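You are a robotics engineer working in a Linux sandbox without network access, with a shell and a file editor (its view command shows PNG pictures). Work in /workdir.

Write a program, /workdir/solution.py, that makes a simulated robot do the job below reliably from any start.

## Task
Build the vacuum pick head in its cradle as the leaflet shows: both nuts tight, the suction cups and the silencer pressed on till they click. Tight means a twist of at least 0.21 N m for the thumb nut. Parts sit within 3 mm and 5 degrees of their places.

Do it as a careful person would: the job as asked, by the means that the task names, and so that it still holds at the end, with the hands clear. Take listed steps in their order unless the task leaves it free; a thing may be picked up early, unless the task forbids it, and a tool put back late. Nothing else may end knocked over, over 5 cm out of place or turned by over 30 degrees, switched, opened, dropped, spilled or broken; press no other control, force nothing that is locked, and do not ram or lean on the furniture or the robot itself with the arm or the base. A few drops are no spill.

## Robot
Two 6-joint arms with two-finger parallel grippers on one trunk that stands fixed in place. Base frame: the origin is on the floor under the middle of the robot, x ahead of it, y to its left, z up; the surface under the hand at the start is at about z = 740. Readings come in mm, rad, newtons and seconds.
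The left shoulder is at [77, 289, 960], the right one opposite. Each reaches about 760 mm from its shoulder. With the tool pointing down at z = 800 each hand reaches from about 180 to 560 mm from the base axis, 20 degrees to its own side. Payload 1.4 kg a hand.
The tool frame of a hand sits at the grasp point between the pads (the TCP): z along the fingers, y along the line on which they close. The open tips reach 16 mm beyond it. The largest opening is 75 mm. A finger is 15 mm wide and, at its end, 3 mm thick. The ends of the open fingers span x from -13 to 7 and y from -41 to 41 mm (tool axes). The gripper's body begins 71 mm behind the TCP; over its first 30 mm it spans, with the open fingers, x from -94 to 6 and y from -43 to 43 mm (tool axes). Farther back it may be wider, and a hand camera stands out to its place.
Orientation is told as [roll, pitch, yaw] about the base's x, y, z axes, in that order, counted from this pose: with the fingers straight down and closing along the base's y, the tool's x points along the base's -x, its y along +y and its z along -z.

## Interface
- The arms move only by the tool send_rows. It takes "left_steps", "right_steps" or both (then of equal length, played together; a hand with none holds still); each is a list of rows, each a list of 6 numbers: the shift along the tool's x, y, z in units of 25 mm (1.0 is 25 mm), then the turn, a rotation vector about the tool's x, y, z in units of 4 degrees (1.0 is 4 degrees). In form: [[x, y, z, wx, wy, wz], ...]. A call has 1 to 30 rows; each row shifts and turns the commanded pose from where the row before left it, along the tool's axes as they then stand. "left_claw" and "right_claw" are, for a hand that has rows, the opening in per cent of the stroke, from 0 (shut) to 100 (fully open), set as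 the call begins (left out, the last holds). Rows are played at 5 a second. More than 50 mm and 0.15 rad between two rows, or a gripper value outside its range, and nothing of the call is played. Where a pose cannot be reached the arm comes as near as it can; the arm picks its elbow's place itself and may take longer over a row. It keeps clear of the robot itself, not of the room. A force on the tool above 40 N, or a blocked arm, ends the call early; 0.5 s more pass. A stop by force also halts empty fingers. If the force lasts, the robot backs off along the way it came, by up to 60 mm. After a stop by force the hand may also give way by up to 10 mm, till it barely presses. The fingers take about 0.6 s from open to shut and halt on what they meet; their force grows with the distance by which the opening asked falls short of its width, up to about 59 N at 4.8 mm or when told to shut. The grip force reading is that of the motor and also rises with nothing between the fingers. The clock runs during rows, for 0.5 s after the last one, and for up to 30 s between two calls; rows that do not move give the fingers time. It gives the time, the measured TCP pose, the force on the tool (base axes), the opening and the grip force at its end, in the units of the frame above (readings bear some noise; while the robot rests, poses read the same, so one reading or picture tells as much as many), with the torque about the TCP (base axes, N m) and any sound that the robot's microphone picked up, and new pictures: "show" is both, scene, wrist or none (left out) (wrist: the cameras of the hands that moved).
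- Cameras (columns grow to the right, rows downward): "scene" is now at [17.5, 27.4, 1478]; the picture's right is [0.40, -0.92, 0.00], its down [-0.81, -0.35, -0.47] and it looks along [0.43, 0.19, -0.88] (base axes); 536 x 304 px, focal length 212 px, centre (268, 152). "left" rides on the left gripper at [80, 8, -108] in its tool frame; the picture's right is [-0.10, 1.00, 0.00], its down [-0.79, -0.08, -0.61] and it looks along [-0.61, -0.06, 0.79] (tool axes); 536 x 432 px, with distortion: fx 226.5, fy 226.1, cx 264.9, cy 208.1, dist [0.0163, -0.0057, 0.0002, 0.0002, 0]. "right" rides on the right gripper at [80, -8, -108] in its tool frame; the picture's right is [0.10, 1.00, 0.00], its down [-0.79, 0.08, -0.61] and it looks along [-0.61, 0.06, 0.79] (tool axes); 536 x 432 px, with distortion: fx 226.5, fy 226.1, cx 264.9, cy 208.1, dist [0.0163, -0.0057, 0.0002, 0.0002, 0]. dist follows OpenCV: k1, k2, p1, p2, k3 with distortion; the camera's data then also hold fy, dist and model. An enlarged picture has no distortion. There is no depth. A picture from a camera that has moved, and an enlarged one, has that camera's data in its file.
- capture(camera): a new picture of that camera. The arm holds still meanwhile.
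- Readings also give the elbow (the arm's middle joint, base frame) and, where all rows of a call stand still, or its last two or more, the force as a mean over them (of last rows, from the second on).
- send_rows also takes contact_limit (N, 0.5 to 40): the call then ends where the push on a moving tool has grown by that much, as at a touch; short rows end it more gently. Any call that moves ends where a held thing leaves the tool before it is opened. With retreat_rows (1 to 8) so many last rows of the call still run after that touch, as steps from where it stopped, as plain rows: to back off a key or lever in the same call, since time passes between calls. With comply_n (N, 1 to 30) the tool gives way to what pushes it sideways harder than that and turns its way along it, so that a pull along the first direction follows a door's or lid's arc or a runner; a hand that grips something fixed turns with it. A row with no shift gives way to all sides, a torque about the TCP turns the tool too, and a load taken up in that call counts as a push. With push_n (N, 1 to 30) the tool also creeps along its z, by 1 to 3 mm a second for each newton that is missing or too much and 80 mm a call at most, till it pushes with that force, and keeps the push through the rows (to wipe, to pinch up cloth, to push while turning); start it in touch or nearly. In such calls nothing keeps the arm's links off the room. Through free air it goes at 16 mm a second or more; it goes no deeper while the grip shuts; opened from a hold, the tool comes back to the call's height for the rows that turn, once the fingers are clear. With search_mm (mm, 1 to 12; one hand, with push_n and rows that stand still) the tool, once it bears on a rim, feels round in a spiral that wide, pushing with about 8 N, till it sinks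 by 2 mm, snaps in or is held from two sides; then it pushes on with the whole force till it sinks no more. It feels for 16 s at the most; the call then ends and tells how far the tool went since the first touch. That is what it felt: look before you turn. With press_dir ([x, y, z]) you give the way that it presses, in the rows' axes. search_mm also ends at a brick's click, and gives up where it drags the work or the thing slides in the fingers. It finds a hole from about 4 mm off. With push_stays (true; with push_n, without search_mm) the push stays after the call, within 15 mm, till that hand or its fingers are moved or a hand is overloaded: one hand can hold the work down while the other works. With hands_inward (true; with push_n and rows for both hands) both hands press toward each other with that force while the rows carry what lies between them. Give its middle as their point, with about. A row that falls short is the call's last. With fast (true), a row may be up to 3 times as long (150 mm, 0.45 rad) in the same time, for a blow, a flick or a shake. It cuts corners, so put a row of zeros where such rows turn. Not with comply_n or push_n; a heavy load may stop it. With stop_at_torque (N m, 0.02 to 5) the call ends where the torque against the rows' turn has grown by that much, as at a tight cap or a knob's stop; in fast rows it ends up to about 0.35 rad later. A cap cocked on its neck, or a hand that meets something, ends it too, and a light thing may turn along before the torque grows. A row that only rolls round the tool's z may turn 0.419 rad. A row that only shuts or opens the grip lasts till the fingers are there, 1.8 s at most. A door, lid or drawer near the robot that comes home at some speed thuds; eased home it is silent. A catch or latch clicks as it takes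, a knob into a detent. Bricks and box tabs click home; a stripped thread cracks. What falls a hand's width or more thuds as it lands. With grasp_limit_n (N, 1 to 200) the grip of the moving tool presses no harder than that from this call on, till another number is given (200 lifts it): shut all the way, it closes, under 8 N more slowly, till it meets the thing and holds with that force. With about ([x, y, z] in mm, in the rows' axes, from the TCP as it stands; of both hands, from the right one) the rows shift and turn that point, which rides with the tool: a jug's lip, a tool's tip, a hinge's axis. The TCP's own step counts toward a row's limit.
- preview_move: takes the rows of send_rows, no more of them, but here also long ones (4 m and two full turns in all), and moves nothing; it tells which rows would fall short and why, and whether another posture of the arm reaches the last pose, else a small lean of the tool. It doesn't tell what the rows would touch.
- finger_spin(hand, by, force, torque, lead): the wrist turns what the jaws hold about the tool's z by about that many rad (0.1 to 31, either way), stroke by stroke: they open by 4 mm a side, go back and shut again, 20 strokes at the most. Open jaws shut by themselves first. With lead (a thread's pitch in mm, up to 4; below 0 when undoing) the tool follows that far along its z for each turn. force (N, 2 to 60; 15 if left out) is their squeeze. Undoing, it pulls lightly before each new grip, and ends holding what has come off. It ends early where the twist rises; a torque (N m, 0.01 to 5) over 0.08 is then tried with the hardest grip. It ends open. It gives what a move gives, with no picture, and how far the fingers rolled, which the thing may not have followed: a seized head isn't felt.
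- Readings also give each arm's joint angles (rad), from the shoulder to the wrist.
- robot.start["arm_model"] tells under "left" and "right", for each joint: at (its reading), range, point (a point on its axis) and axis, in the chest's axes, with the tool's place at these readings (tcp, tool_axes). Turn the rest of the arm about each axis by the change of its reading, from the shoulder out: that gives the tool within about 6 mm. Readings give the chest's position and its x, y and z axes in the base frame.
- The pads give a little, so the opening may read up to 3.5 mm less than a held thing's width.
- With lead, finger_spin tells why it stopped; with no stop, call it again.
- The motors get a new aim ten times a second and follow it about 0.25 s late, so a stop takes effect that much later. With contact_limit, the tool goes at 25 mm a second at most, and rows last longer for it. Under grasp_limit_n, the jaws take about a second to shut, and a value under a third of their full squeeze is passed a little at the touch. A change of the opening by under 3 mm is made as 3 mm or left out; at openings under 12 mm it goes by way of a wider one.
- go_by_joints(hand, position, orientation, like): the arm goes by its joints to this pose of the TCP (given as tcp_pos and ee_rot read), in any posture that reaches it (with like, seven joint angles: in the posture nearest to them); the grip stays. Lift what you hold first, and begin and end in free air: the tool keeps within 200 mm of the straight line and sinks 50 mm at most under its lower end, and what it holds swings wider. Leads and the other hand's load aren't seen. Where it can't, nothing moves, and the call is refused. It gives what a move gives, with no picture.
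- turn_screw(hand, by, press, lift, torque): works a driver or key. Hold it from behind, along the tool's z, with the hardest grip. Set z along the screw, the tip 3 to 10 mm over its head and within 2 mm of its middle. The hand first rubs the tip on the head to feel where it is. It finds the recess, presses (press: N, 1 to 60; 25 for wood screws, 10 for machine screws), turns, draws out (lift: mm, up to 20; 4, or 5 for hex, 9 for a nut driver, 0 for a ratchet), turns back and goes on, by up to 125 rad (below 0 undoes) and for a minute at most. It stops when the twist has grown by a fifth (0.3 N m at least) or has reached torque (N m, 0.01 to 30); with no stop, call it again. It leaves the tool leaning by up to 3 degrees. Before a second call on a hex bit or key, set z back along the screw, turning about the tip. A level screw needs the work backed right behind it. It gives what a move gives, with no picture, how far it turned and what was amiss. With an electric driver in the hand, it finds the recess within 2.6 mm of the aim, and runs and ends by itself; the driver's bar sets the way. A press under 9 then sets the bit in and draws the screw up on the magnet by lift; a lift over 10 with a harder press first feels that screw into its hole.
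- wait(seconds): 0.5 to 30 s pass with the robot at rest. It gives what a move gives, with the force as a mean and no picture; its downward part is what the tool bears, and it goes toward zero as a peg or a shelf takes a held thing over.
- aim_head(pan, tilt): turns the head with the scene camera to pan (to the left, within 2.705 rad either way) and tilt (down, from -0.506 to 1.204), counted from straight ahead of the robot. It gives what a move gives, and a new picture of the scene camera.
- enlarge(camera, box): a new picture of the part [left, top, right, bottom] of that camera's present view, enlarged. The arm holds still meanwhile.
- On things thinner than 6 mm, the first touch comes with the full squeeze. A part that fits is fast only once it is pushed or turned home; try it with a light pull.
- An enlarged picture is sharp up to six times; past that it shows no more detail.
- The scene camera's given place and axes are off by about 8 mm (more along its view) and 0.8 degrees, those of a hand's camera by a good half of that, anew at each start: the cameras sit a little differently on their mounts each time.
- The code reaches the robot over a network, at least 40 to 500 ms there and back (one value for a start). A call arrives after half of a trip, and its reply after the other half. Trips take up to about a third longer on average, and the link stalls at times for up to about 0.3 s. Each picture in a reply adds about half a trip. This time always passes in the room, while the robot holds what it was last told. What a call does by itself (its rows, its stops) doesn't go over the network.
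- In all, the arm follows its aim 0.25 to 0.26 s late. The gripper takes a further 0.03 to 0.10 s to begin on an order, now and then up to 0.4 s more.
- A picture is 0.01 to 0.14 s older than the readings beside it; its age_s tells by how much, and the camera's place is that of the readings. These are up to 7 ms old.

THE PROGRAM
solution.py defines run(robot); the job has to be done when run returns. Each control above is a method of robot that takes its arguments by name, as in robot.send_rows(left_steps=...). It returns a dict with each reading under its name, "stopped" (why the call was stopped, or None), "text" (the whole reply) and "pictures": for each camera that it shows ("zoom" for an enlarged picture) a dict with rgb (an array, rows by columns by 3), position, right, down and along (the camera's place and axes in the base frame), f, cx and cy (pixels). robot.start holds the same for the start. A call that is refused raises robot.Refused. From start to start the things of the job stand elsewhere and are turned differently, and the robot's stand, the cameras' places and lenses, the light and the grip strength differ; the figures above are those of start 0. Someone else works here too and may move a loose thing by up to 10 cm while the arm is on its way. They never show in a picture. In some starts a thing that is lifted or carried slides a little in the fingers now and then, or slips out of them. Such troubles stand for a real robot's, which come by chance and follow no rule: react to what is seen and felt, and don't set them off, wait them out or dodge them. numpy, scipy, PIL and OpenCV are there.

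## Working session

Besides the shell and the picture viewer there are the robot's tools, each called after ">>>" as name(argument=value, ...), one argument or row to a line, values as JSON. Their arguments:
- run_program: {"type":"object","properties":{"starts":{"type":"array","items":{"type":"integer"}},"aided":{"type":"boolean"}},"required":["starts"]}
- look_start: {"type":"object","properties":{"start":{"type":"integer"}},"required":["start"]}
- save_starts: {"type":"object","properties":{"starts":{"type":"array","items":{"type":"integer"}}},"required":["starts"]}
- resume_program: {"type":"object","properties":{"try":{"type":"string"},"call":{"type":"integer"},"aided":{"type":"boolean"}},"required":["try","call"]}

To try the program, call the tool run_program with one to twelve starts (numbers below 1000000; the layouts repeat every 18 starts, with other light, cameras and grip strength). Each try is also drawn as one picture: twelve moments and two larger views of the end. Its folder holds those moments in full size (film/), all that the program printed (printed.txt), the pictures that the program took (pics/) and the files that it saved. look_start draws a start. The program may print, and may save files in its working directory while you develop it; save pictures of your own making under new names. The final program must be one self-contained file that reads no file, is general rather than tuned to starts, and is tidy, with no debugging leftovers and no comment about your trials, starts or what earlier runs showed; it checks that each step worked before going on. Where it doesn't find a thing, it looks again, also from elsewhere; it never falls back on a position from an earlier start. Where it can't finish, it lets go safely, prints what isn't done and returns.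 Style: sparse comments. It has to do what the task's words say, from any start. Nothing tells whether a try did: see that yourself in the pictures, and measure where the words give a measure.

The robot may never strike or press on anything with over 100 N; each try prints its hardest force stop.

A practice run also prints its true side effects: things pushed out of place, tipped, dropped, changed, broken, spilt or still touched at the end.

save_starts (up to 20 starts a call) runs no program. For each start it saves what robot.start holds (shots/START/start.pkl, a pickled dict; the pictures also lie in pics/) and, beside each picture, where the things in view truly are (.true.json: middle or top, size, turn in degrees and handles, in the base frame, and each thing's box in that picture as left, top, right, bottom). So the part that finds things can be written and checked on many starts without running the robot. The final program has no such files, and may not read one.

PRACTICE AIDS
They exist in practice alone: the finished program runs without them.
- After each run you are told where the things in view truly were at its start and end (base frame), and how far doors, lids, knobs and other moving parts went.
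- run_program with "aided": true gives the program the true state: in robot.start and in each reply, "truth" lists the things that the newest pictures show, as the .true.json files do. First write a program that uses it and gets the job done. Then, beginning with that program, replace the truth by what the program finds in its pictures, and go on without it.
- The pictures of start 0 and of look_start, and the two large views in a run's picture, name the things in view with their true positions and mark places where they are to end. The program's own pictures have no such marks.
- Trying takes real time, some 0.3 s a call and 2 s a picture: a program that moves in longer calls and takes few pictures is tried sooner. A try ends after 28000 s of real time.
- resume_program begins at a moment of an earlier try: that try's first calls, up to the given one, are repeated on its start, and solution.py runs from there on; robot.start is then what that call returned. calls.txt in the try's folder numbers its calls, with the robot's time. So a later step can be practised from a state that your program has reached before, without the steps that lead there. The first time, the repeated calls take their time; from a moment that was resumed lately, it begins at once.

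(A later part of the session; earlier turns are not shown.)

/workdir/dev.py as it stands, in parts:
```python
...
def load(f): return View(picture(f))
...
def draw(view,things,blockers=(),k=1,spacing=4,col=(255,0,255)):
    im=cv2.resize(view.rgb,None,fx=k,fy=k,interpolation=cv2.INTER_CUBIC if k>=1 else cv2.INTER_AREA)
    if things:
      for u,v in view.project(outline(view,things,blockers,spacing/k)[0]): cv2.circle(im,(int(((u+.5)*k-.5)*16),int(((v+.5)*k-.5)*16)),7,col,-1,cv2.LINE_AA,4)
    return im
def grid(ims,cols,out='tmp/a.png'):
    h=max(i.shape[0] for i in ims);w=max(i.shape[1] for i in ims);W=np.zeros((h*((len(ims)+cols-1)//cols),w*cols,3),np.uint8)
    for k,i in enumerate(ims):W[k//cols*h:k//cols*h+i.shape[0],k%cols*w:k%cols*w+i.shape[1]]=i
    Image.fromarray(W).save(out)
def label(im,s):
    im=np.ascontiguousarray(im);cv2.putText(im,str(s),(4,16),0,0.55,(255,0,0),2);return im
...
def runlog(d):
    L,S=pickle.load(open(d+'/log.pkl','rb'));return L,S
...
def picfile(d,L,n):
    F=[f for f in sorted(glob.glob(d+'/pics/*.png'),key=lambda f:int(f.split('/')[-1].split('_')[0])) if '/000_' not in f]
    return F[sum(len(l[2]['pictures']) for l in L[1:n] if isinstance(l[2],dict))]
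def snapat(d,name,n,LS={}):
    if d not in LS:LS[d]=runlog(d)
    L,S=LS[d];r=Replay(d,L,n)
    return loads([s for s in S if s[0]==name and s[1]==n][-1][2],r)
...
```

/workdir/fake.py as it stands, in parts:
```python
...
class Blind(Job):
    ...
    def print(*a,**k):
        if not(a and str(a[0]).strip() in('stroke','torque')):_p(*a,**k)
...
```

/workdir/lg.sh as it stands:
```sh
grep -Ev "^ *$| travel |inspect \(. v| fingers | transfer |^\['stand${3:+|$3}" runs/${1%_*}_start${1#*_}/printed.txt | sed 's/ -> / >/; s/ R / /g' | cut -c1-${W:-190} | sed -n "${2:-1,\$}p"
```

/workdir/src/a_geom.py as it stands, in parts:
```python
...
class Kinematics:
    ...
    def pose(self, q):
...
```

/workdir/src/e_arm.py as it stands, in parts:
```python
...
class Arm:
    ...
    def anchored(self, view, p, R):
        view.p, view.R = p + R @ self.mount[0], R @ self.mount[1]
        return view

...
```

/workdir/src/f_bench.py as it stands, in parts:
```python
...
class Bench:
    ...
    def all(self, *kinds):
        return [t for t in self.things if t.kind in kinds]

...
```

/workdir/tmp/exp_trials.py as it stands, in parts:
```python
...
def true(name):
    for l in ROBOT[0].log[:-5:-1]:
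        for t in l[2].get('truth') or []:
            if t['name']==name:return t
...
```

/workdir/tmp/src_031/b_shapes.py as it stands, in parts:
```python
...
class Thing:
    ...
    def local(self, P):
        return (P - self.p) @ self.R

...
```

View /workdir/tmp/a.png

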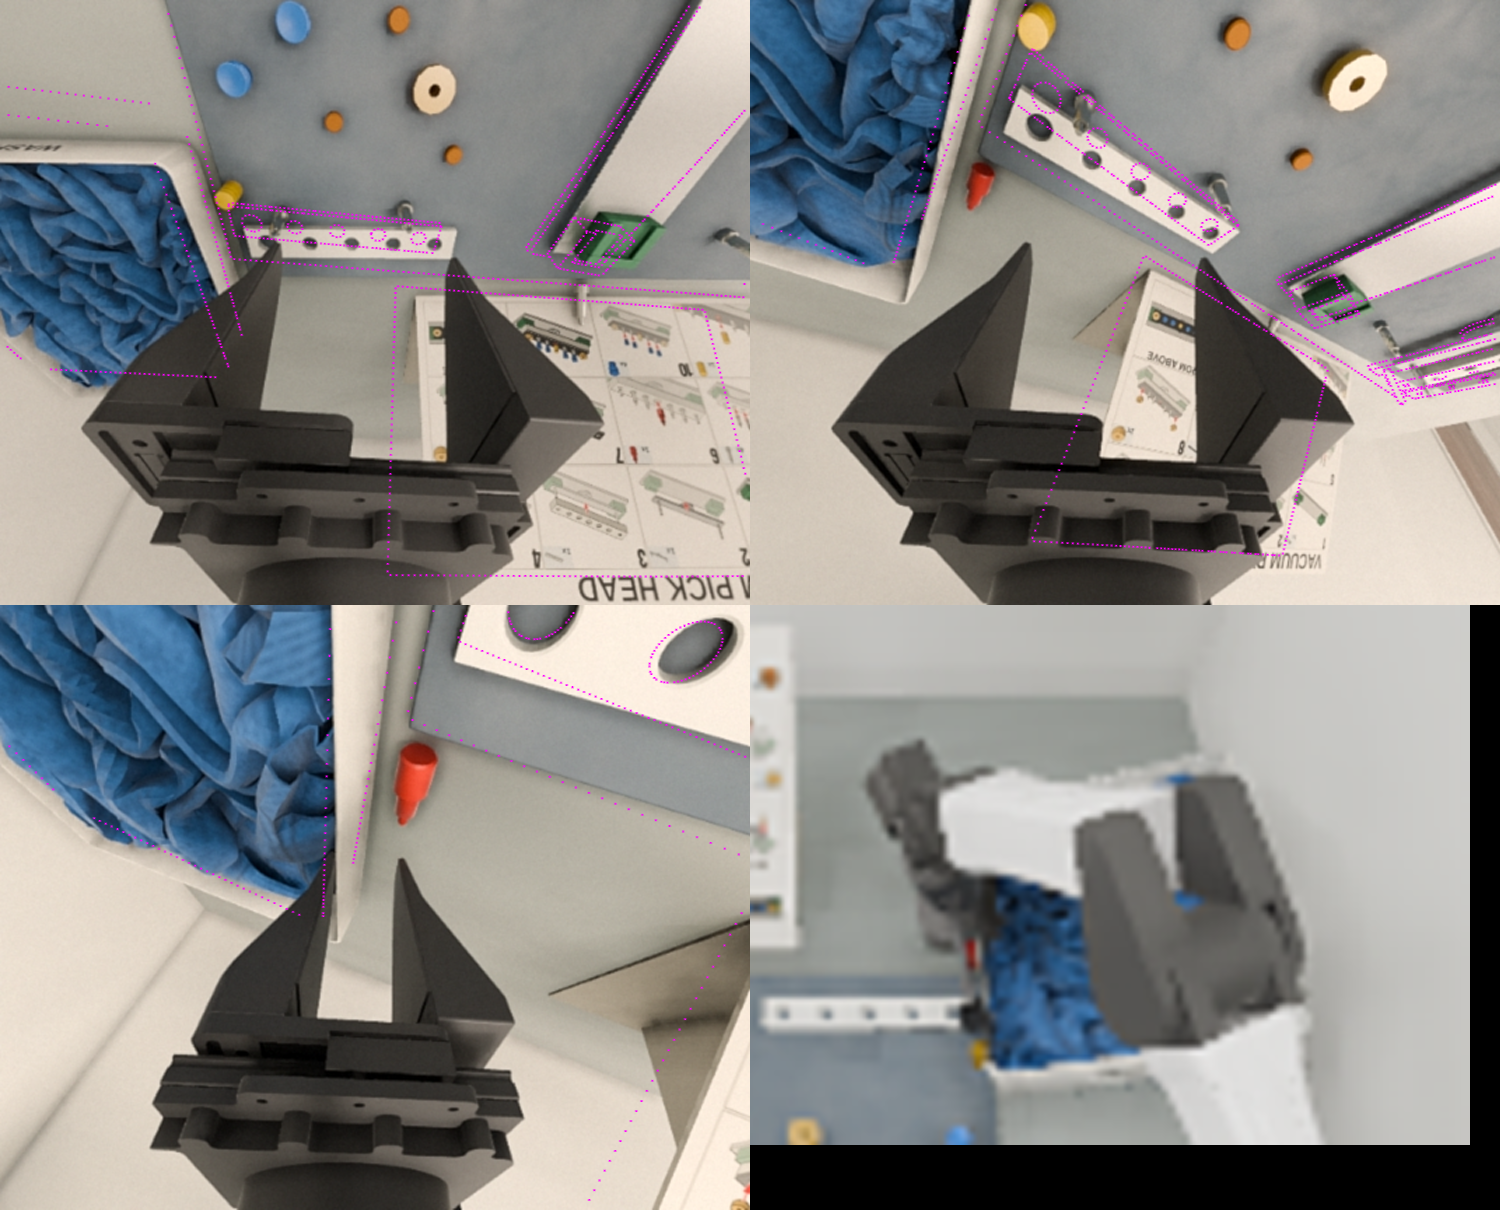

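```bash
cd /workdir && grep -l "basket" shots/*/pics/*.true.json | head -3; python - <<'EOF'
import json,glob
for f in glob.glob('shots/*/pics/*.true.json'):
    for t in json.load(open(f))['things']:
        if 'basket' in t['name']: print(f,t)
EOF
cat src/i_job.py
```

```text
# ---------------------------------------------------------------- the assembly

# part, places along the cradle, height when seated, height at which it first meets the work, the part that guides it
STEPS = (("bar", [0], 16, 22, "cradle"), ("manifold", [0], 38, 88, "bar"), ("filter", PORTS, 40.5, 62, "manifold"),
         ("stem", PORTS, 50.5, 62, "manifold"), ("cartridge", [0], 40.5, 62, "manifold"), ("plate", [0], 62, 88, "bar"),
         ("nut", STUDS, 70, 88, "bar"), ("silencer", [0], 79, 87.5, "cartridge"), ("cup", PORTS, 91, 99.5, "stem"))
RISES = {"stem": 12, "cartridge": 20, "nut": 18}   # how far above its seat a part may have stopped
ZERO = np.zeros(3)
NUT_GAP = 46
TIGHT = 0.36   # N m beyond the twist that is read while the nut runs free


class Job(Handling):
    work_seen = None

    def guide(self, goal):
        kind = next(step[4] for step in STEPS if step[0] == goal.kind)
        return min((t for t in self.work_seen if t.kind == kind), key=lambda t: norm(flat(t.p - goal.p)))

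    def play_of_work(self, goal, play):
        """How the parts of the work may be off, against the tip of the one that guides the next part."""
        guide = self.guide(goal)
        freedoms = [on_plane(t, play + 0.3 * (t.kind == "cradle"), play / 150) for t in self.work_seen if t is not guide]
        if guide.kind in SMALL:
            freedoms.append(Freedom([guide], guide.world(guide.height * UP), [FIXED] * 3 + [play / 40] * 2 + [FIXED]))
        return freedoms

    def register(self, goal):
        """Sees from above just how the work lies, before a long part hides it; the map and the goal follow."""
        parts, guide = self.work_seen, self.guide(goal)
        before, blockers = guide.copy(), [t for t in self.blockers() if t not in self.built]
        view = self.from_above(np.vstack([t.corners for t in parts]), 12)
        layers = [Freedom(parts[k:], guide.p, [play, play, FIXED, FIXED, FIXED, play / 120])
                  for k, play in zip(range(len(parts)), (4, 0.8, 0.4))]
        snap(view, parts, blockers, layers[0], [6, 6, 0, 0, 0, 0.03], 0.9)
        if refine([view], parts, blockers, layers, 1.5, 5) < 0.5:
            raise Failed("the work was not seen")
        for thing in self.built + [goal]:
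            thing.move(guide.p - before.p, guide.R @ before.R.T, before.p)

    def sight(self, arm, goal, first=False, rigid=False):
        """Sees the held thing together with the work, and so where the one stands to the other."""
        thing, parts, hand = arm.held, self.work_seen + [arm.held], hand_parts(*arm.pose(), arm.gap)
        blockers = hand + self.all("stand")
        if thing.kind in LONG:
            views = [arm.close_up(hand[2].world(lattice([-140, 85], [-45, 45], [10, 50])), 5)]
            self.refit(arm, views[0])
            if thing.kind == "plate":
                views.append(arm.close_up(hand[2].world([[0, 0, 12], [80, 0, 12]]), 6))
            free = Freedom(views + [thing] + hand, hand[2].p, [4, 4, 3, 0.006, 0.01, 0.01], goal.R)
            refine(views, parts, blockers, [free, self.slip(arm, thing)], 3.0, 4)
            views.append(self.from_above(np.vstack([t.corners for t in parts]), 4))
            snap(views[-1], [thing], blockers, free, [12 if first else 4, 0, 8 if first else 4, 0, 0.03, 0], 0.8)
            play = [Freedom(views[-1:], goal.p, [0.3, 0.3, FIXED, FIXED, FIXED, 0.002])]
        else:
            views = [arm.close_up(np.vstack([thing.corners, goal.p]), 16)]
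            if not rigid:
                self.refit(arm, views[0])
            free = Freedom(views + [thing] + hand, hand[2].p, [1.5, 1.5, 1.0, 0.003, 0.003, 0.005], goal.R)
            snap(views[0], self.work_seen, blockers + [thing], free, [5, 5, 0, 0, 0, 0], 1.0)
            play = self.play_of_work(goal, 0.5 if first else 0.12)
        slip = self.slip(arm, thing, 0.02 if rigid else 1.0)
        seen = refine(views, parts, blockers, [free, slip] + play, 3.0 if rigid else 2.0, 6)
        arm.grip = hand[2].local(thing.p), hand[2].R.T @ thing.R
        if seen > 0.5:
            arm.learn(hand[2], free.doubt)
        arm.carry()
        return seen

    def check(self, arm, thing, goal):
        """Sees at which height above its seat a part sits on the work; None if it is not there."""
        view = self.locate(arm) if thing.kind in LONG else arm.close_up(np.vstack([thing.corners, goal.p]), 18)
        hand = hand_parts(*arm.pose(), arm.gap)
        free = [Freedom([view] + hand, hand[2].p, [1.5, 1.5, 1.0, 0.003, 0.003, 0.005])] + self.play_of_work(goal, 0.12)
        snap(view, self.work_seen, hand + [thing], free[0], [5, 5, 0, 0, 0, 0], 1.0)
        refine([view], self.work_seen, hand + [thing], free, 2.0, 4)
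        tilt, blockers = 0.015 if thing.kind == "stem" else 0.005, self.work_seen + hand
        twins = [Thing(thing.kind, goal.p + z * UP, goal.R) for z in range(0, RISES.get(thing.kind, 0) + 1, 2)]
        seats = [Freedom([twin], twin.p, [0.3, 0.3, 3, tilt, tilt, 0.003]) for twin in twins]
        k = np.argmax([refine([view], [twin], blockers, [seat], 1.5, 4) + fit_of(view, twin, blockers)
                       - 0.03 * abs(goal.local(twin.p)[2]) * (twin.kind != "nut") for twin, seat in zip(twins, seats)])
        if refine([view], self.work_seen + [twins[k]], hand, free + [seats[k]], 1.0, 3) > 0.5:
            arm.learn(hand[2], free[0].doubt)
        off = goal.local(twins[k].p)
        thing.p, thing.R, thing.match = goal.p + max(off[2], 0) * UP, goal.R, twins[k].match
        return off[2] if thing.match > 0.5 and norm(flat(off)) < 3 else None

    def bring(self, arm, goal, height):
        self.work_seen = [t.copy() for t in self.built if t.kind != "filter"]
        if goal.kind in LONG:
            self.register(goal)
        p, R = self.hand_for(arm, goal, self.delivery(arm, goal))
        self.travel(arm, arm.solve(p + height * UP, R), speed=0.7)
        self.locate(arm)
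        if self.sight(arm, goal, True) < 0.45:
            raise Failed("the work was not seen")

    def ends(self, thing, goal):
        """How far the ends of a thing are from their places, in the goal's axes."""
        ends = np.array([[-118, 0, 0], [118, 0, 0]]) * (thing.kind in LONG)
        return goal.local(thing.world(ends)) - ends * np.sign(thing.R[:, 0] @ goal.R[:, 0])

    def miss(self, thing, goal):
        return norm(flat(self.ends(thing, goal))).max()

    def hover(self, arm, goal, shift, lean=ZERO, tolerance=1.0):
        """Holds the thing off its goal by a shift and a lean (degrees) in the goal's axes."""
        target = goal.copy()
        target.move(goal.R @ shift, turn(goal.R @ lean * DEG), goal.p)
        for _ in range(3):
            arm.reach(*self.hand_for(arm, target), tolerance, 100 if goal.kind in LONG else 25, 4, 3, slack=4)
            self.sight(arm, goal)
            if self.miss(arm.held, target) < 1.5 * tolerance:
                break

    def work(self, arm, goal, steps):
        """Leads the held thing through steps in touch: a shift, a turn (degrees) and a force each, in the goal's axes."""
        p, R = self.hand_for(arm, goal)
        shift, spin, force = np.array(steps, float).transpose(1, 0, 2) @ goal.R.T
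        Q = turn(spin * DEG)
        q = arm.solve(goal.p + shift + Q @ (p - goal.p), Q @ R)
        arm.play(arm.leading(q) + arm.strain(q, force))
        if arm.stopped == MEETS:
            raise Failed(f"the {arm.side} arm was stopped: {MEETS}")
        return goal.local(arm.held.p)[2]

    def back_off(self, arm, height):
        way = UP + 0.3 * EX * (arm.stopped == MEETS)
        arm.relax()
        p, R = arm.pose()
        arm.play(arm.line(p + height * way, R, 4))

    def lay_bar(self, arm, goal):
        """Dips one corner of the bar into its pocket, slides it against the walls and lays the bar flat."""
        for x, y in ((1, 1), (-1, -1), (1, -1), (-1, 1)):
            lean = np.array([-6 * y, 0.6 * x, 0])
            self.hover(arm, goal, np.array([-3 * x, -4.5 * y, 12]), lean, 1.4)
            self.work(arm, goal, [([-3 * x, -4.5 * y, z], lean, -push * UP) for z, push in ((8, 0), (5, 0), (3, 0), (3, 1))]
                      + [([x, -4.5 * y, 3], lean, [x * f, 0, -1.5]) for f in (0.5, 1.5, 2.5)]
                      + [([x, -0.5 * y, 3], lean, [x * (3 - f), y * f, -1.5]) for f in (0.5, 1.3, 2)]
                      + [([0, y, 1], 0.4 * lean, [x / 2, 1.5 * y, -3]), (ZERO, ZERO, [0, y / 2, -4]), (ZERO, ZERO, -4 * UP)])
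            self.sight(arm, goal)
            if goal.local(arm.held.p)[2] < 1.5 and self.miss(arm.held, goal) < 2.5:
                return
            self.back_off(arm, 10)
        raise Failed("the bar would not go into its pockets")

    def twist_in(self, bias, depth, long):
        """Steps that press a part on the rim and twist it to and fro."""
        twists = [2.2, 0, -2.2, 0, 3, 0, -3, 0, 1, 0] if long else [5, 0, -5, 0, 3, 0]
        return [(bias + [1.5 * np.sin(k * 0.7) * long, 0, depth - 4], a * UP, -min(0.5 + 0.5 * k, 2.5) * UP)
                for k, a in enumerate(twists)]

    def straight_in(self, arm, goal, bias, depth):
        self.hover(arm, goal, bias + (depth + (6 if goal.kind in LONG else 4)) * UP)
        return [(bias + (depth + z) * UP, ZERO, ZERO) for z in (1.5, -1, -3.5)]

    def rolled_in(self, arm, goal, bias, depth):
        """Rolled about its long axis, the plate takes the loose stems by their barbs and leads them into its holes."""
        p, R = self.hand_for(arm, goal)
        Q = about(goal.R[:, 0], np.array([20, -20]) * DEG)
        p, R = goal.p + depth * UP + Q @ (p - goal.p), Q @ R
        room = np.minimum(60 * arm.kin.margin(arm.solve(p, R)), self.clearance(BODY_SKIN, p, R, [arm.held]))
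        side = 1 if room[0] > room[1] else -1
        self.hover(arm, goal, bias + (depth + 19) * UP, 20 * side * EX, 1.3)
        way = (0, 14, 20), (0, 11, 20), (0.5, 8.5, 20), (1.5, 6.5, 20), (2, 4.5, 20), (2, 2.5, 20), (2, 0.5, 20), \
              (2, -1, 18), (1.7, -2, 15), (1.3, -2, 12), (1, -2, 9), (0.6, -2, 6), (0.3, -2, 3), (0, -3, 0)
        return [(bias + [0, -side * y, depth + z], side * roll * EX, ZERO) for y, z, roll in way]

    def enter(self, arm, goal, depth):
        """Sets the held thing on the rim and twists it in; lifts it and lines it up anew where it stays out."""
        long, bias, sunk = goal.kind in LONG, ZERO, depth - min(3, depth / 2)
        for n in range(8):
            steps = (self.rolled_in if goal.kind == "plate" and n % 2 else self.straight_in)(arm, goal, bias, depth)
            left = self.work(arm, goal, steps + self.twist_in(bias, depth, long))
            if self.clicked(arm) or left < sunk - 2 and goal.kind in ("stem", "cartridge", "nut"):
                return
            unloaded = arm.samples, arm.weights
            self.sight(arm, goal, rigid=goal.kind == "filter")
            if goal.kind == "plate" and sunk <= self.ends(arm.held, goal)[:, 2].max() < depth + 1.5:
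                self.work(arm, goal, self.twist_in(bias, depth - 5, long))
                self.sight(arm, goal)
            off, height = goal.local(arm.held.p), self.ends(arm.held, goal)[:, 2].max()
            if height < sunk and norm(flat(off)) < 3 or goal.kind == "filter" and height < depth - 1.2 and norm(flat(off)) < 1.3:
                return
            arm.samples, arm.weights = unloaded
            # on the rim its height is known, and with it the error along the line of sight
            line = (arm.anchored(arm.lens, *arm.pose()).p - arm.held.p) @ goal.R
            error = line / line[2] * np.clip(off[2] - depth, -2, 2) * (not long)
            bias = flat(np.clip(0.7 * error + 0.5 * (bias - off), -2, 2))
            self.back_off(arm, 7 if long else 5)
        raise Failed(f"the {goal.kind} would not go in")

    def gauge(self, arm, goal):
        """Sees how high the held thing stands over its seat; a small part is taken to be in its hole if it looks so."""
        twin = Thing(goal.kind, goal.p + max(goal.local(arm.held.p)[2], 5) * UP, goal.R)
        height = self.check(arm, twin, goal) if goal.kind in SMALL else None
        if height is None:
            self.sight(arm, goal)
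        else:
            arm.held.p = flat(arm.held.p) + (goal.p[2] + height) * UP
            arm.hold(arm.held)
        return goal.local(arm.held.p)[2]

    def feed(self, arm, goal):
        """Feeds the held thing down to its seat, and rocks it where it jams."""
        stalls, enough = 0, {"stem": 3.0, "cartridge": 4.2}.get(goal.kind, 2.2)
        for _ in range(14):
            before = left = goal.local(arm.held.p)[2]
            if before > 1:
                rock = [(before * UP, way * (1 + stalls), ZERO) for way in (EY, EX, -EY, -EX, EY / 2)] * (stalls > 0)
                heights = np.linspace(before, max(-2, before - 16), 5)
                push = [(heights[-1] * UP, ZERO, -(3 + stalls) * UP)] * int(heights[-1] < 0)
                left = self.work(arm, goal, rock + [(z * UP, ZERO, ZERO) for z in heights] + push)
            if (left < enough or before - left < 10) and self.gauge(arm, goal) < enough + stalls:
                return
            stalls = min(stalls + 1, 3) if before - left < 10 else 0
        raise Failed(f"the {goal.kind} jammed")

    def clicked(self, arm):
        return "snap" in arm.heard or "click" in arm.heard

    def press(self, arm, goal, depth):
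        for _ in range(2):
            self.enter(arm, goal, depth)
            for forces in ((4, 6, 8), (12, 15, 18), (20, 22), (25, 28)):
                z = goal.local(arm.held.p)[2]
                if not -4 < z < depth - 4 and forces[0] > 10:
                    break
                self.work(arm, goal, [(z * UP, ZERO, -f * UP) for f in forces])
                if self.clicked(arm):
                    return
            self.back_off(arm, depth + 4)
        raise Failed(f"the {goal.kind} did not click")

    def strokes(self, arm, nut, goal):
        """Runs of poses of the hand, clockwise in steps of 10 degrees, in which it can hold a nut on its stud."""
        for pitch in (0, 10, 20, -10, 30):
            cost, p, R = self.stances(arm, goal, Grip("nut", pitch), False, nut)
            p = p + 1.5 * R[:, :, 0] - UP
            good = np.isfinite(cost + np.roll(cost, 1) + np.roll(cost, -1)) & (arm.kin.margin(arm.solve(p, R)) > 0.11)
            runs = [(first - np.arange(22)) % 36 for first in range(36)]
            run = max((run[np.cumprod(good[run]) > 0] for run in runs), key=len)
            yield p[run], R[run]
            if len(run) > 11:
                break

    def sweep(self, arm, nut, goal):
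        """The poses for the longest stroke that the hand can make on a nut."""
        for self.caution in CAUTIONS:
            p, R = max(self.strokes(arm, nut, goal), key=lambda poses: len(poses[0]))
            if len(p) > 5:
                break
        if len(p) < 4:
            raise Failed("there is no room to turn the nut")
        i = np.unique(np.r_[0, 1:len(p) - 1:2, len(p) - 2, len(p) - 1])
        return p[i], R[i]

    def tighten(self, arm, nut, goal):
        """Runs the nut down in strokes with a light grip till it seats, then turns it to its torque."""
        p, R = self.sweep(arm, nut, goal)
        for k in (-1, len(p) // 2, 0):
            self.travel(arm, arm.solve(p[k] + 30 * UP, R[k]), NUT_GAP)
            self.locate(arm)
            self.check(arm, nut, goal)
        running, tight = [0.1], TIGHT
        for _ in range(int(130 / (0.33 * len(p))) + 5):
            arm.reach(p[0], R[0], 2.0, tries=2)
            height = self.check(arm, nut, goal)
            if height is None:
                raise Failed("the nut is not on its stud")
            arm.fingers(0, 15)
            arm.play(arm.leading(arm.solve(p[1:], R[1:])), fast=True, stop_at_torque=0.17)
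            at, turned_ = arm.pose()
            k = (R * turned_).sum((1, 2)).argmax()
            seated = arm.stopped or arm.twist > np.median(running) + 0.12 or norm(flat(at - p[k])) > 6
            running += [max(arm.twist, 0.06)] * (not arm.stopped)
            arm.fingers(NUT_GAP)
            arch = 5 * np.sin(np.linspace(0, 3, k + 1))[:, None] * UP
            arm.glide(arm.leading(arm.solve(p[k::-1] + arch, R[k::-1])), fast=True)
            if seated and height < 3.5:
                twist = self.torque(arm, p, R, np.median(running) + tight) - np.median(running)
                if twist > tight:
                    print(f"a nut is tight at {twist:.2f} N m")
                    return
                tight = max(tight - 0.015, 0.8 * TIGHT)   # weak fingers slip on the knurl
        raise Failed("the nut did not get tight")

    def torque(self, arm, p, R, twist):
        """Turns a nut with the hardest grip, in small steps up to this twist; returns the twist that is read."""
        arm.reach(p[0], R[0], 1.5, tries=3)
        arm.fingers(0)
        start, way = arm.q, np.diff(arm.solve(p[:2], R[:2]), axis=0)[0] / (10 * DEG)
        angle = 0.0
        while angle < 0.5:
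            angle += np.clip((twist + 0.1 - arm.twist) / 6, 0.02, 0.06)
            arm.play([start + angle * way] * 2)
            if arm.twist > twist:
                break
        reached = arm.twist
        arm.relax()
        arm.fingers(NUT_GAP)
        return reached

    def drop_filter(self, arm, goal, depth):
        """The fingers cannot follow a filter into its hole: it is let go as deep as they allow."""
        rim = Thing("filter", goal.p + (depth - 3) * UP, goal.R)
        self.bring(arm, rim, 18)
        room = min(arm.held.local(f.corners)[:, 2].min() for f in hand_parts(*arm.pose(), arm.gap))
        if room < 2:
            raise Failed("the filter is held too deep")
        rim.p = goal.p + (depth - room) * UP
        self.enter(arm, rim, room)

    def filter_is_in(self, arm, goal):
        """Looks into the hole, from higher up if need be, and tamps a filter that has stuck in its mouth."""
        rim, raised = goal.p + 21.5 * UP, False
        for n in range(3):
            view = arm.close_up(rim, 22)
            spread = norm(view.at_height(view.pixels()[coloured(view, "filter")], rim[2]) - rim)
            inside, outside = (near.sum() / view.scale(rim) ** 2 for near in (spread < 10, np.abs(spread - 16) < 6))
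            p, R = arm.pose()
            if inside < 15 and not raised:
                arm.glide(arm.paced([self.raised(arm, arm.q, p[2] + 70, 0)]))
                self.locate(arm)
                raised = True
            elif inside > 135 and n < 2:
                arm.fingers(0)
                p = rim - 16 * R[:, 2]
                arm.reach(p + 16 * UP, R, 1.2, tries=3)
                arm.play(arm.line(p, R, 2))
                self.release(arm, 30, 28)
            else:
                break
        return inside > 4 and outside < 25

    def seated(self, arm, thing, goal):
        thing.p, thing.R = goal.p + 0.3 * RISES.get(thing.kind, 0) * UP, goal.R
        if thing.kind == "filter":
            return self.filter_is_in(arm, goal)
        height = self.check(arm, thing, goal)
        return height is not None and -5 < height < {"cartridge": 5, "nut": 17}.get(thing.kind, 3.5)

    def mount(self, goal, depth):
        """Fetches one part and puts it in its place."""
        kind = goal.kind
        self.left.heard = self.right.heard = ""
        arm = self.fetch(Thing(kind, goal.p + (depth - 3) * (kind == "filter") * UP, goal.R))
        if kind == "filter":
            self.drop_filter(arm, goal, depth)
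        else:
            self.bring(arm, goal, depth + {"plate": 28, "stem": 14, "cartridge": 14}.get(kind, 22))
        if kind == "bar":
            self.lay_bar(arm, goal)
        elif kind in PRESSED:
            self.press(arm, goal, depth)
        elif kind == "nut":
            self.enter(arm, goal, depth)
        elif kind != "filter":
            if kind == "plate":
                self.hover(arm, goal, (depth + 17) * UP, tolerance=1.3)
            self.enter(arm, goal, depth)
            self.feed(arm, goal)
        self.release(arm, 20 if kind == "nut" else 30)
        return arm

    def finish(self, arm, thing, goal):
        if thing.kind == "nut":
            thing.p, thing.R = goal.p + 8 * UP, goal.R
            self.tighten(arm, thing, goal)
            self.release(arm)
        elif not self.seated(arm, thing, goal):
            raise Failed(f"the {thing.kind} does not sit in its place")
        thing.p, thing.R = goal.p, goal.R
        self.built.append(thing)
        self.last = None

    def stayed(self, arm, thing, goal):
        """Whether a part that left the fingers over its goal is there, and needs no new grip."""
        if self.work_seen is None or norm(flat(arm.pose()[0] - goal.p)) > 45:
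            return False
        self.locate(arm)
        return self.seated(arm, thing, goal) and (thing.kind not in PRESSED or self.clicked(arm))

    def unload(self, arm):
        """Puts down what the hand still carries, and tells whether there was anything."""
        if arm.held is None or arm.gap <= 3 or self.clicked(arm):
            return False
        self.back_off(arm, 60 if arm.held.kind in LONG else 35)
        self.put_back(arm)
        return True

    def recover(self, goal):
        """Frees the hands after a mishap and finds the part anew; returns the arm that sees it at its goal, if one does."""
        lost = self.last
        for arm in self.arms:
            if self.unload(arm):
                lost = None
            elif arm.pose()[0][2] < 900:
                self.release(arm, np.clip(885 - arm.pose()[0][2], 8, 45), lost and Grip(lost.kind, 0).gap)
                if lost in self.things and self.stayed(arm, lost, goal):
                    return arm
            arm.held, arm.load = None, 0.0
        if lost in self.things:
            self.things.remove(lost)
            self.search(lost.kind, lost.p)
        else:
            self.review()

    def let_go(self):
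        for arm in self.arms:
            with suppress(Failed):
                self.unload(arm)
            for _ in range(3):
                with suppress(Failed):
                    if arm.shut or arm.pose()[0][2] < 870:
                        self.release(arm)
                    self.park(arm)
                    break

    def attempt(self, kind, place, depth):
        cradle, self.work_seen, self.tried = self.built[0], None, ()

        def goal():
            return Thing(kind, cradle.world(place), cradle.R)

        for n in range(12):
            self.shunned = self.tried
            try:
                arm = (n and self.recover(goal())) or self.mount(goal(), depth)
                return self.finish(arm, self.last, goal())
            except (Failed, self.robot.Refused) as trouble:
                print(trouble)
        raise Failed(f"the {kind} could not be fitted")

    def build(self):
        todo = [(kind, [x, 0, z], rim - z) for kind, places, z, rim, _ in STEPS for x in places]
        try:
            self.survey()
            while todo:
                self.attempt(*todo[0])
                todo.pop(0)
        except (Failed, self.robot.Refused) as trouble:
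            print(trouble)
        finally:
            self.let_go()
            print(f"Not done: {', '.join(step[0] for step in todo)}." if todo else "The pick head is built.")


def run(robot):
    Job(robot).build()
```

```bash
cd /workdir && cat harness.py | head -80; cat lr.sh shows.sh; grep -n -i "cartridge" runs/030_start115/printed.txt | head -20 | cut -c1-220
```

```text
import pickle,time,traceback,sys,io,base64,zlib
np.set_printoptions(suppress=True,linewidth=200,precision=2)
class Logged:
    def __init__(s,r):s.r=r;s.start=r.start;s.Refused=r.Refused;s.log=[None]
    def __getattr__(s,name):
        def call(**k):
            try:r=getattr(s.r,name)(**k)
            except s.Refused as e:s.log.append((name,k,str(e)));raise
            d=dict(r);d['pictures']={c:{a:b for a,b in p.items() if a!='rgb'} for c,p in (r.get('pictures') or {}).items()}
            s.log.append((name,k,d));return r
        return call
class Pk(pickle.Pickler):
    def persistent_id(s,o):
        if isinstance(o,Logged):return 'robot'
        if type(o).__name__=='function' and '<' in o.__qualname__:return 'Cnp'
        if isinstance(o,np.ndarray) and o.size>100000:return 'Cnp'
        if isinstance(o,Shape):return 'S'+[k for k,v in SHAPES.items() if v is o][0]
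        if isinstance(o,type) and globals().get(o.__name__) is o and o.__name__ not in('Rotation','ConvexHull'):return 'C'+o.__name__
def dumps(o):
    f=io.BytesIO();Pk(f).dump(o);return f.getvalue()
def loads(b,robot):
    u=pickle.Unpickler(io.BytesIO(b));u.persistent_load=lambda k:robot if k=='robot' else SHAPES[k[1:]] if k[0]=='S' else globals()[k[1:]]
    return u.load()
SNAPS=[];DEPTH=[0];ROBOT=[None];T0=time.time()
def short(x):
    if isinstance(x,(float,np.floating)):return f'{x:.2f}'
    if isinstance(x,(tuple,list)):return '('+' '.join(map(short,x[:6]))+')'
    if isinstance(x,Thing):return f'{x.kind}{x.p.round(1).tolist()}'.replace(' ','')+(f'/{np.degrees(np.arccos(min(1,x.axis[2]))):.1f}' if x.axis[2]<.9999 else '')
    if isinstance(x,Arm):return x.side[0].upper()
    if isinstance(x,View):return f'v{getattr(x,"score",0):.2f}'
    if isinstance(x,Grip):return f'g{x.pitch}'
    if isinstance(x,np.ndarray):return str(x.round(1).tolist()).replace(' ','') if x.size<7 else 'R'
    return '' if x is None or isinstance(x,dict) else str(x)[:40]
def trace(cls,name,snap=False,extra=None):
    f=getattr(cls,name)
    def g(self,*a,**k):
        n=len(ROBOT[0].log);t=time.process_time()
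        if snap and not any(isinstance(x,View) for x in a):SNAPS.append((name,n,dumps((self,a,k))))
        DEPTH[0]+=1;r='!'
        try:r=f(self,*a,**k);return r
        except Exception as e:r='!'+str(e);raise
        finally:
            DEPTH[0]-=1;t=time.process_time()-t
            try:x=extra(self,*a) if extra else ''
            except Exception:x='?'
            print(' '*DEPTH[0]+f'{n}-{len(ROBOT[0].log)-1}',name,short(a) if name not in('sight','work','reach','locate','inspect','examine','scan','check','seated','enter','feed','press','bring','fetch','register') else '','->',r if isinstance(r,str) else short(r),x,f'{t:.0f}s' if t>2 else '',flush=True)
    setattr(cls,name,g)
def text(k=-1):
    return ROBOT[0].log[k][2]['text']
def extra_text():
    return ' | '.join(l for l in text().split('\n') if not l.startswith(('right','left','chest','head','truth','t:','stops so')))[:400]
def harness(robot,f):
    ROBOT[0]=r=Logged(robot)
    try:f(r)
    except Exception:traceback.print_exc(file=sys.stdout)
    pickle.dump((r.log,SNAPS),open('log.pkl','wb'));print('real',round(time.time()-T0),'cpu',round(time.process_time()));print(' '*3000)
def traces():
    for n in('locate','look','pick','bring','enter','feed','press','lay_bar','tighten','check','seated','put_down','next_move','fetch','attempt','search','scan','stayed','put_back','recover','survey','travel'):trace(Job,n,n!='survey',(lambda s,a,t:f'{t.match:.2f}') if n=='look' else (lambda s,*a:f't={now()}') if n in('attempt','survey') else None)
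    trace(Job,'register',True,lambda s,g:short([s.work_seen[0].local(t.p)[:2] for t in s.work_seen[1:3]])+short([t.match for t in s.work_seen]))
    trace(Job,'examine',True,lambda s,*a:short(s.things[-3:]))
    trace(Job,'inspect',True,lambda s,a:f'{a.held.match:.2f} grip {short(a.grip[0])} {short(a.grip[1][:2,2]*57.3)}')
    trace(Job,'sight',True,lambda s,a,g,*_:f'off {short(g.local(a.held.p))} tilt {short(a.held.axis@g.R[:,:2]*57.3)} grip {short(a.grip[0])} {short(a.grip[1][:2,2]*57.3)}')
    trace(Job,'work',False,lambda s,a,g,*_:f'off {short(g.local(a.held.p))} F {short(a.force)} '+extra_text())
    trace(Arm,'reach',False,lambda s,p,R,*a:short(s.pose()[0]-p))
    trace(Arm,'fingers',False,lambda s,*a:s.gap)
def now():return [l[2]['t'] for l in ROBOT[0].log[1:] if isinstance(l[2],dict) and 't' in l[2]][-1]
# lr.sh run a b [exclude]
W=${W:-150} sh lg.sh $1 '1,9000' "examine|locate${4:+|$4}" | awk -F'[ -]+' -v a=$2 -v b=$3 '{n=($1==""?$2:$1); if(n+0>0)m=n+0} (m>=a&&m<=b)' | sed -E 's/^ *([0-9]+)-[0-9]+/\1/'
i=0; for a in "$@"; do i=$((i+1)); python show.py $a | grep -v work; cp tmp/a.png tmp/b$i.png; done
python - $i <<'F'
import sys;from dev import *
ims=[]
for k in range(int(sys.argv[1])):
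    im=np.array(Image.open(f'tmp/b{k+1}.png'))
    ims+=[im[y:y+432,x:x+536] for y in range(0,im.shape[0],432) for x in range(0,im.shape[1],536) if im[y+50:y+432,x+50:x+536].any()]
grid(ims,3)
F
5:  18-22 examine  -> (cup[218.8,76.6,746.0] stem[530.4,257.3,746.9]/91.8 stem[379.9,-429.6,740.0] stem[221.6,-58.9,746.0]) (cartridge[521.0,-129.9,747.2]/89.6 stem[420.7,31.6,745.7] stem[429.1,-86.3,745.4]) 9s
6:  24-24 examine  -> () (cartridge[521.0,-129.9,747.2]/89.6 stem[420.7,31.6,745.7] stem[429.1,-86.3,745.4]) 4s
7:  26-27 examine  -> (stem[432.3,-147.9,747.2]/87.0 stem[453.4,-124.4,753.1]/76.8) (cartridge[521.0,-129.9,747.2]/89.6 stem[420.7,31.6,745.7] stem[429.1,-86.3,745.4]) 7s
8:  29-28 examine  -> () (cartridge[521.0,-129.9,747.2]/89.6 stem[420.7,31.6,745.7] stem[429.1,-86.3,745.4]) 
15:  34-33 examine  -> (stem[530.4,257.3,746.9]/91.8 stem[379.9,-429.6,740.0]) (cartridge[521.0,-129.9,747.2]/89.6 stem[420.7,31.6,745.7] stem[429.1,-86.3,745.4]) 
16:  35-34 examine  -> () (cartridge[521.0,-129.9,747.2]/89.6 stem[420.7,31.6,745.7] stem[429.1,-86.3,745.4]) 
17:  36-35 examine  -> () (cartridge[521.0,-129.9,747.2]/89.6 stem[420.7,31.6,745.7] stem[429.1,-86.3,745.4]) 
18:  37-36 examine  -> () (cartridge[521.0,-129.9,747.2]/89.6 stem[420.7,31.6,745.7] stem[429.1,-86.3,745.4]) 
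23:  40-39 examine  -> (stem[530.4,257.3,746.9]/91.8 stem[379.9,-429.6,740.0]) (cartridge[521.0,-129.9,747.2]/89.6 stem[420.7,31.6,745.7] stem[429.1,-86.3,745.4]) 
24:  41-42 examine  -> () (cartridge[521.0,-129.9,747.2]/89.6 stem[420.7,31.6,745.7] stem[429.1,-86.3,745.4]) 8s
25:  44-43 examine  -> () (cartridge[521.0,-129.9,747.2]/89.6 stem[420.7,31.6,745.7] stem[429.1,-86.3,745.4]) 
26:  45-45 examine  -> () (cartridge[521.0,-129.9,747.2]/89.6 stem[420.7,31.6,745.7] stem[429.1,-86.3,745.4]) 4s
31:  49-49 examine  -> (stem[379.9,-429.6,740.0]) (cartridge[521.0,-129.9,747.2]/89.6 stem[420.7,31.6,745.7] stem[429.1,-86.3,745.4]) 4s
32:  51-52 examine  -> () (cartridge[521.0,-129.9,747.2]/89.6 stem[420.7,31.6,745.7] stem[429.1,-86.3,745.4]) 8s
33:  54-53 examine  -> () (cartridge[521.0,-129.9,747.2]/89.6 stem[420.7,31.6,745.7] stem[429.1,-86.3,745.4]) 
362:  428-427 next_move (cartridge[521.0,-129.9,747.2]/89.6 cartridge[318.3,247.5,786.5]) -> (5.69 R g112 cartridge[365.6,12.3,754.8]/90.0)  37s
366:   431-431 look (R cartridge[521.0,-130.1,747.6]/90.3) -> True 0.99 
371:  428-444 pick (R cartridge[518.4,-130.9,775.0]/91.1 g112) ->   
377:   452-452 look (R cartridge[365.2,11.6,756.2]/89.9) -> True 0.99 
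378:  445-452 put_down (R cartridge[365.6,12.3,754.8]/90.0) ->   
```

```bash
cd /workdir && cat fake.py; cat exp.py
```

```text
from dev import *
import __main__
def layout(s):
    B=[Thing(*x) for x in pickle.load(open(f'tmp/fix{s}.pkl','rb'))];T=truth(s)
    off=flat([b for b in B if b.kind=='cradle'][0].p-np.array([t['centre'] for t in T if t['name']=='build cradle'][0]))
    lea=[b for b in B if b.kind=='leaflet'][0]
    for k in('View','Thing','Shape'):setattr(__main__,k,globals()[k])
    M=pickle.load(open(f'tmp/map{s+18}.pkl','rb'))[2];o2=flat([b for b in B if b.kind=='cradle'][0].p-[b for b in M if b.kind=='cradle'][0].p)
    for t in T:
        k=NAMES[t['name']]
        if k in LONG:continue
        c=np.array(t['centre'])+off
        if t['tilt']<5:B.append(Thing(k,np.r_[c[:2],t['foot_top_z'][0]]));continue
        m=[x for x in M if x.kind==k and norm(x.middle+o2-c)<15 and x.axis[2]<.9]
        d=unit(flat(m[0].axis)) if m else lea.R[:,1] if t['tilt']<85 else about(UP,(t['yaw']+90)*DEG)@EX
        B.append(posed(k,c,d*np.sin(t['tilt']*DEG)+UP*np.cos(t['tilt']*DEG)))
    B+=[Thing(x.kind,x.p+o2,x.R) for x in M if x.kind in('nut','silencer')]
    B+=[Thing(x.kind,x.p+o2,x.R) for x in M if x.kind=='cup' and all(norm(b.p-x.p-o2)>15 for b in B if b.kind=='cup')]
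    return B
Arm.LAG=np.full(6,1e-6)
class Fake:
    class Refused(Exception):pass
    def __init__(s,n):
        s.start=pickle.load(open(f'shots/{n}/start.pkl','rb'));s.r=dict(s.start);s.t=0;s.job=None;s.n=0
        s.pose={a:(np.array(s.r[a+'_tcp_pos']),rpy(s.r[a+'_ee_rot'])) for a in('left','right')}
    def go_by_joints(s,**k):return dict(s.r)
    def send_rows(s,**k):
        for a in('left','right'):
            if a+'_steps' not in k:continue
            p,R=s.pose[a];rows=np.array(k[a+'_steps']);assert 0<len(rows)<=30;f=3 if k.get('fast') else 1
            if not np.isfinite(rows).all() or norm(rows[:,:3]).max()*25>50*f or norm(rows[:,3:]).max()*4*DEG>.15*f:print('   REFUSED',norm(rows[:,:3]).max()*25,norm(rows[:,3:]).max()*4*DEG,[x.name for x in traceback.extract_stack()][-6:-1]);raise s.Refused('long')
            for r in rows:p,R=p+R@r[:3]*25,R@turn(r[3:]*4*DEG)
            s.pose[a]=p,R;arm=getattr(s.job,a);q=arm.kin.joints(p,R);p,R=arm.kin.pose(q-arm.strain(q,arm.load*UP)[0])
            s.r[a+'_tcp_pos']=p;s.r[a+'_ee_rot']=Rotation.from_matrix(R@DOWNWARD).as_euler('xyz')
            if a+'_claw' in k:s.r[a+'_finger_gap']=k[a+'_claw']*.75 or s.width
            s.n+=bool(k.get('fast'));s.r[a+'_moment']=[0,0,.6*(s.n%12==11 or s.n%12==0)]
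        s.t+=.2*len(rows)+.9;s.r.update(t=s.t,heard="");return dict(s.r)
class Blind(Job):
    def tick(s,n=1):s.robot.r.t+=n*1.5
    def locate(s,a):a.samples=[1];s.tick()
    def look(s,a,t):s.tick();return True
    def inspect(s,a):s.tick()
    def register(s,g):pass
    def sight(s,a,g,f=0,rigid=0):s.tick();return 1
    def check(s,a,t,g,r=0):s.tick();return 0
    def seated(s,a,t,g):t.p,t.R=g.p,g.R;return True
    def clicked(s,a):return False
    def enter(s,a,g,d):s.work(a,g,(s.rolled_in if g.kind=="plate" else s.straight_in)(a,g,ZERO,d))
    def lay_bar(s,a,g):s.hover(a,g,ZERO)
    def press(s,a,g,d):s.enter(a,g,d);s.feed(a,g)
    def pick(s,a,t,g):
        s.robot.r.width=g.width;OUT.append(f'{a.side[0].upper()}{g.pitch}({s.stance(a,t,g)[0]:.0f})'+'*'*(s.caution<.5));Job.pick(s,a,t,g)
    def put_down(s,a,pl):OUT.append(f'>{pl.p[:2].round().astype(int).tolist()}{"" if pl.upright else "ly"}({s.stance(a,pl,a.way,True)[0]:.0f})'.replace(' ',''));Job.put_down(s,a,pl)
    def sweep(s,a,n,g):r=Job.sweep(s,a,n,g);OUT.append(f'sw{len(r[0])}');return r
    def search(s,k,n=None):OUT.append('new');s.things.append(Thing(k,s.free_spots(s.arms)[0]))
OUT=[]
def play(n):
    f=Fake(n);ROBOT[0]=r=Logged(f);f.job=b=Blind(r);b.things=layout(n);b.built=b.all('cradle');cr=b.built[0];b.together([b.parked(a) for a in b.arms]);t0=time.process_time();OUT.clear()
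    for kind,places,z,rim,_ in STEPS:
        OUT.append('| '+kind[:3])
        for x in places:
            g=Thing(kind,cr.world([x,0,z]),cr.R)
            try:a=b.mount(g,rim-z);b.finish(a,b.last,g)
            except Failed as e:
                OUT.append(f'!!{e} {short(b.last)}');t=b.last;t.p,t.R=g.p,g.R;b.built.append(t)
                for a in b.arms:a.held=None;a.load=0
                b.together([b.parked(a) for a in b.arms])
    print(n,{k:b.missing(k) for k in SMALL if b.missing(k)} or '',' '.join(OUT),f'sim {f.t:.0f} cpu {time.process_time()-t0:.0f}',flush=True);return b
if __name__=='__main__':
    _p=print
    def print(*a,**k):
        if not(a and str(a[0]).strip() in('stroke','torque')):_p(*a,**k)
    for n in sys.argv[1:]:play(int(n))
class Abort(Exception):pass
class Dev(Job):
    fails=0
    def recover(s,g):
        s.fails+=1
        if s.fails>8 or now()>1900:raise Abort()
        return Job.recover(s,g)
def run(robot):
    traces();harness(robot,lambda r:Dev(r).build())
```

```bash
cd /workdir && cat > t92.py <<'EOF'
from dev import *
ims=[]
for d in ['runs/030_start115','runs/027_start97','runs/024_start61','runs/023_start43']:
    try:L,S=runlog(d)
    except Exception as e:print(d,e);continue
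    for nm,n,_ in S:
        if nm!='look':continue
        try: job,a,k=snapat(d,nm,n)
        except Exception as e: print(d,e);break
        arm,t=a
        if t.kind=='cartridge' and t.p[1]<-80:
            v=arm.anchored(load(picfile(d,L,n-1)),*arm.pose());b=job.all('basket')[0]
            p,R=arm.pose()
            print(d,n,arm.side,'cart in basket',b.local(t.middle),'cam',b.local(v.p),'lean',R[2,1].round(2),'z',R[:,2],'gap',arm.gap,'tips',[b.local(p+R@[0,s*(arm.gap/2+2.9),16]) for s in(1,-1)])
            ims.append(label(draw(v,[b,t]+job.all('rack','mat'),[],1.4),d))
grid(ims,2)
EOF
export OMP_NUM_THREADS=1; timeout 570 python t92.py
```

```text
runs/030_start115 431 right cart in basket [ -16.552 -149.188    7.38 ] cam [ 105.07  -171.928  137.805] lean -0.33 z [ 0.394 -0.302 -0.868] gap 28.4 tips [array([ -13.056, -164.329,   54.356]), array([ -12.757, -132.041,   65.625])]
runs/027_start97 334 right cart in basket [ -16.603 -149.089    5.694] cam [  91.356 -173.296  147.854] lean -0.25 z [ 0.217 -0.233 -0.948] gap 28.1 tips [array([  -5.971, -173.421,   47.398]), array([  -6.804, -140.566,   55.707])]
runs/027_start97 353 right cart in basket [ 137.118 -205.282   14.774] cam [ 221.333 -150.105  150.094] lean 0.0 z [ 0.123  0.076 -0.989] gap 27.8 tips [array([ 154.059, -214.871,   45.994]), array([ 137.328, -185.734,   45.845])]
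runs/027_start97 357 left cart in basket [ 136.474 -206.057   15.611] cam [  10.652 -277.267  117.179] lean 0.18 z [-0.43  -0.423 -0.798] gap 31.8 tips [array([ 112.165, -193.213,   68.383]), array([ 130.668, -225.222,   61.538])]
runs/024_start61 231 right cart in basket [ -15.561 -148.894    8.152] cam [  88.175 -167.524  136.94 ] lean -0.32 z [ 0.401 -0.295 -0.867] gap 22.6 tips [array([ -31.87 , -161.658,   56.046]), array([ -31.733, -134.756,   65.148])]
```

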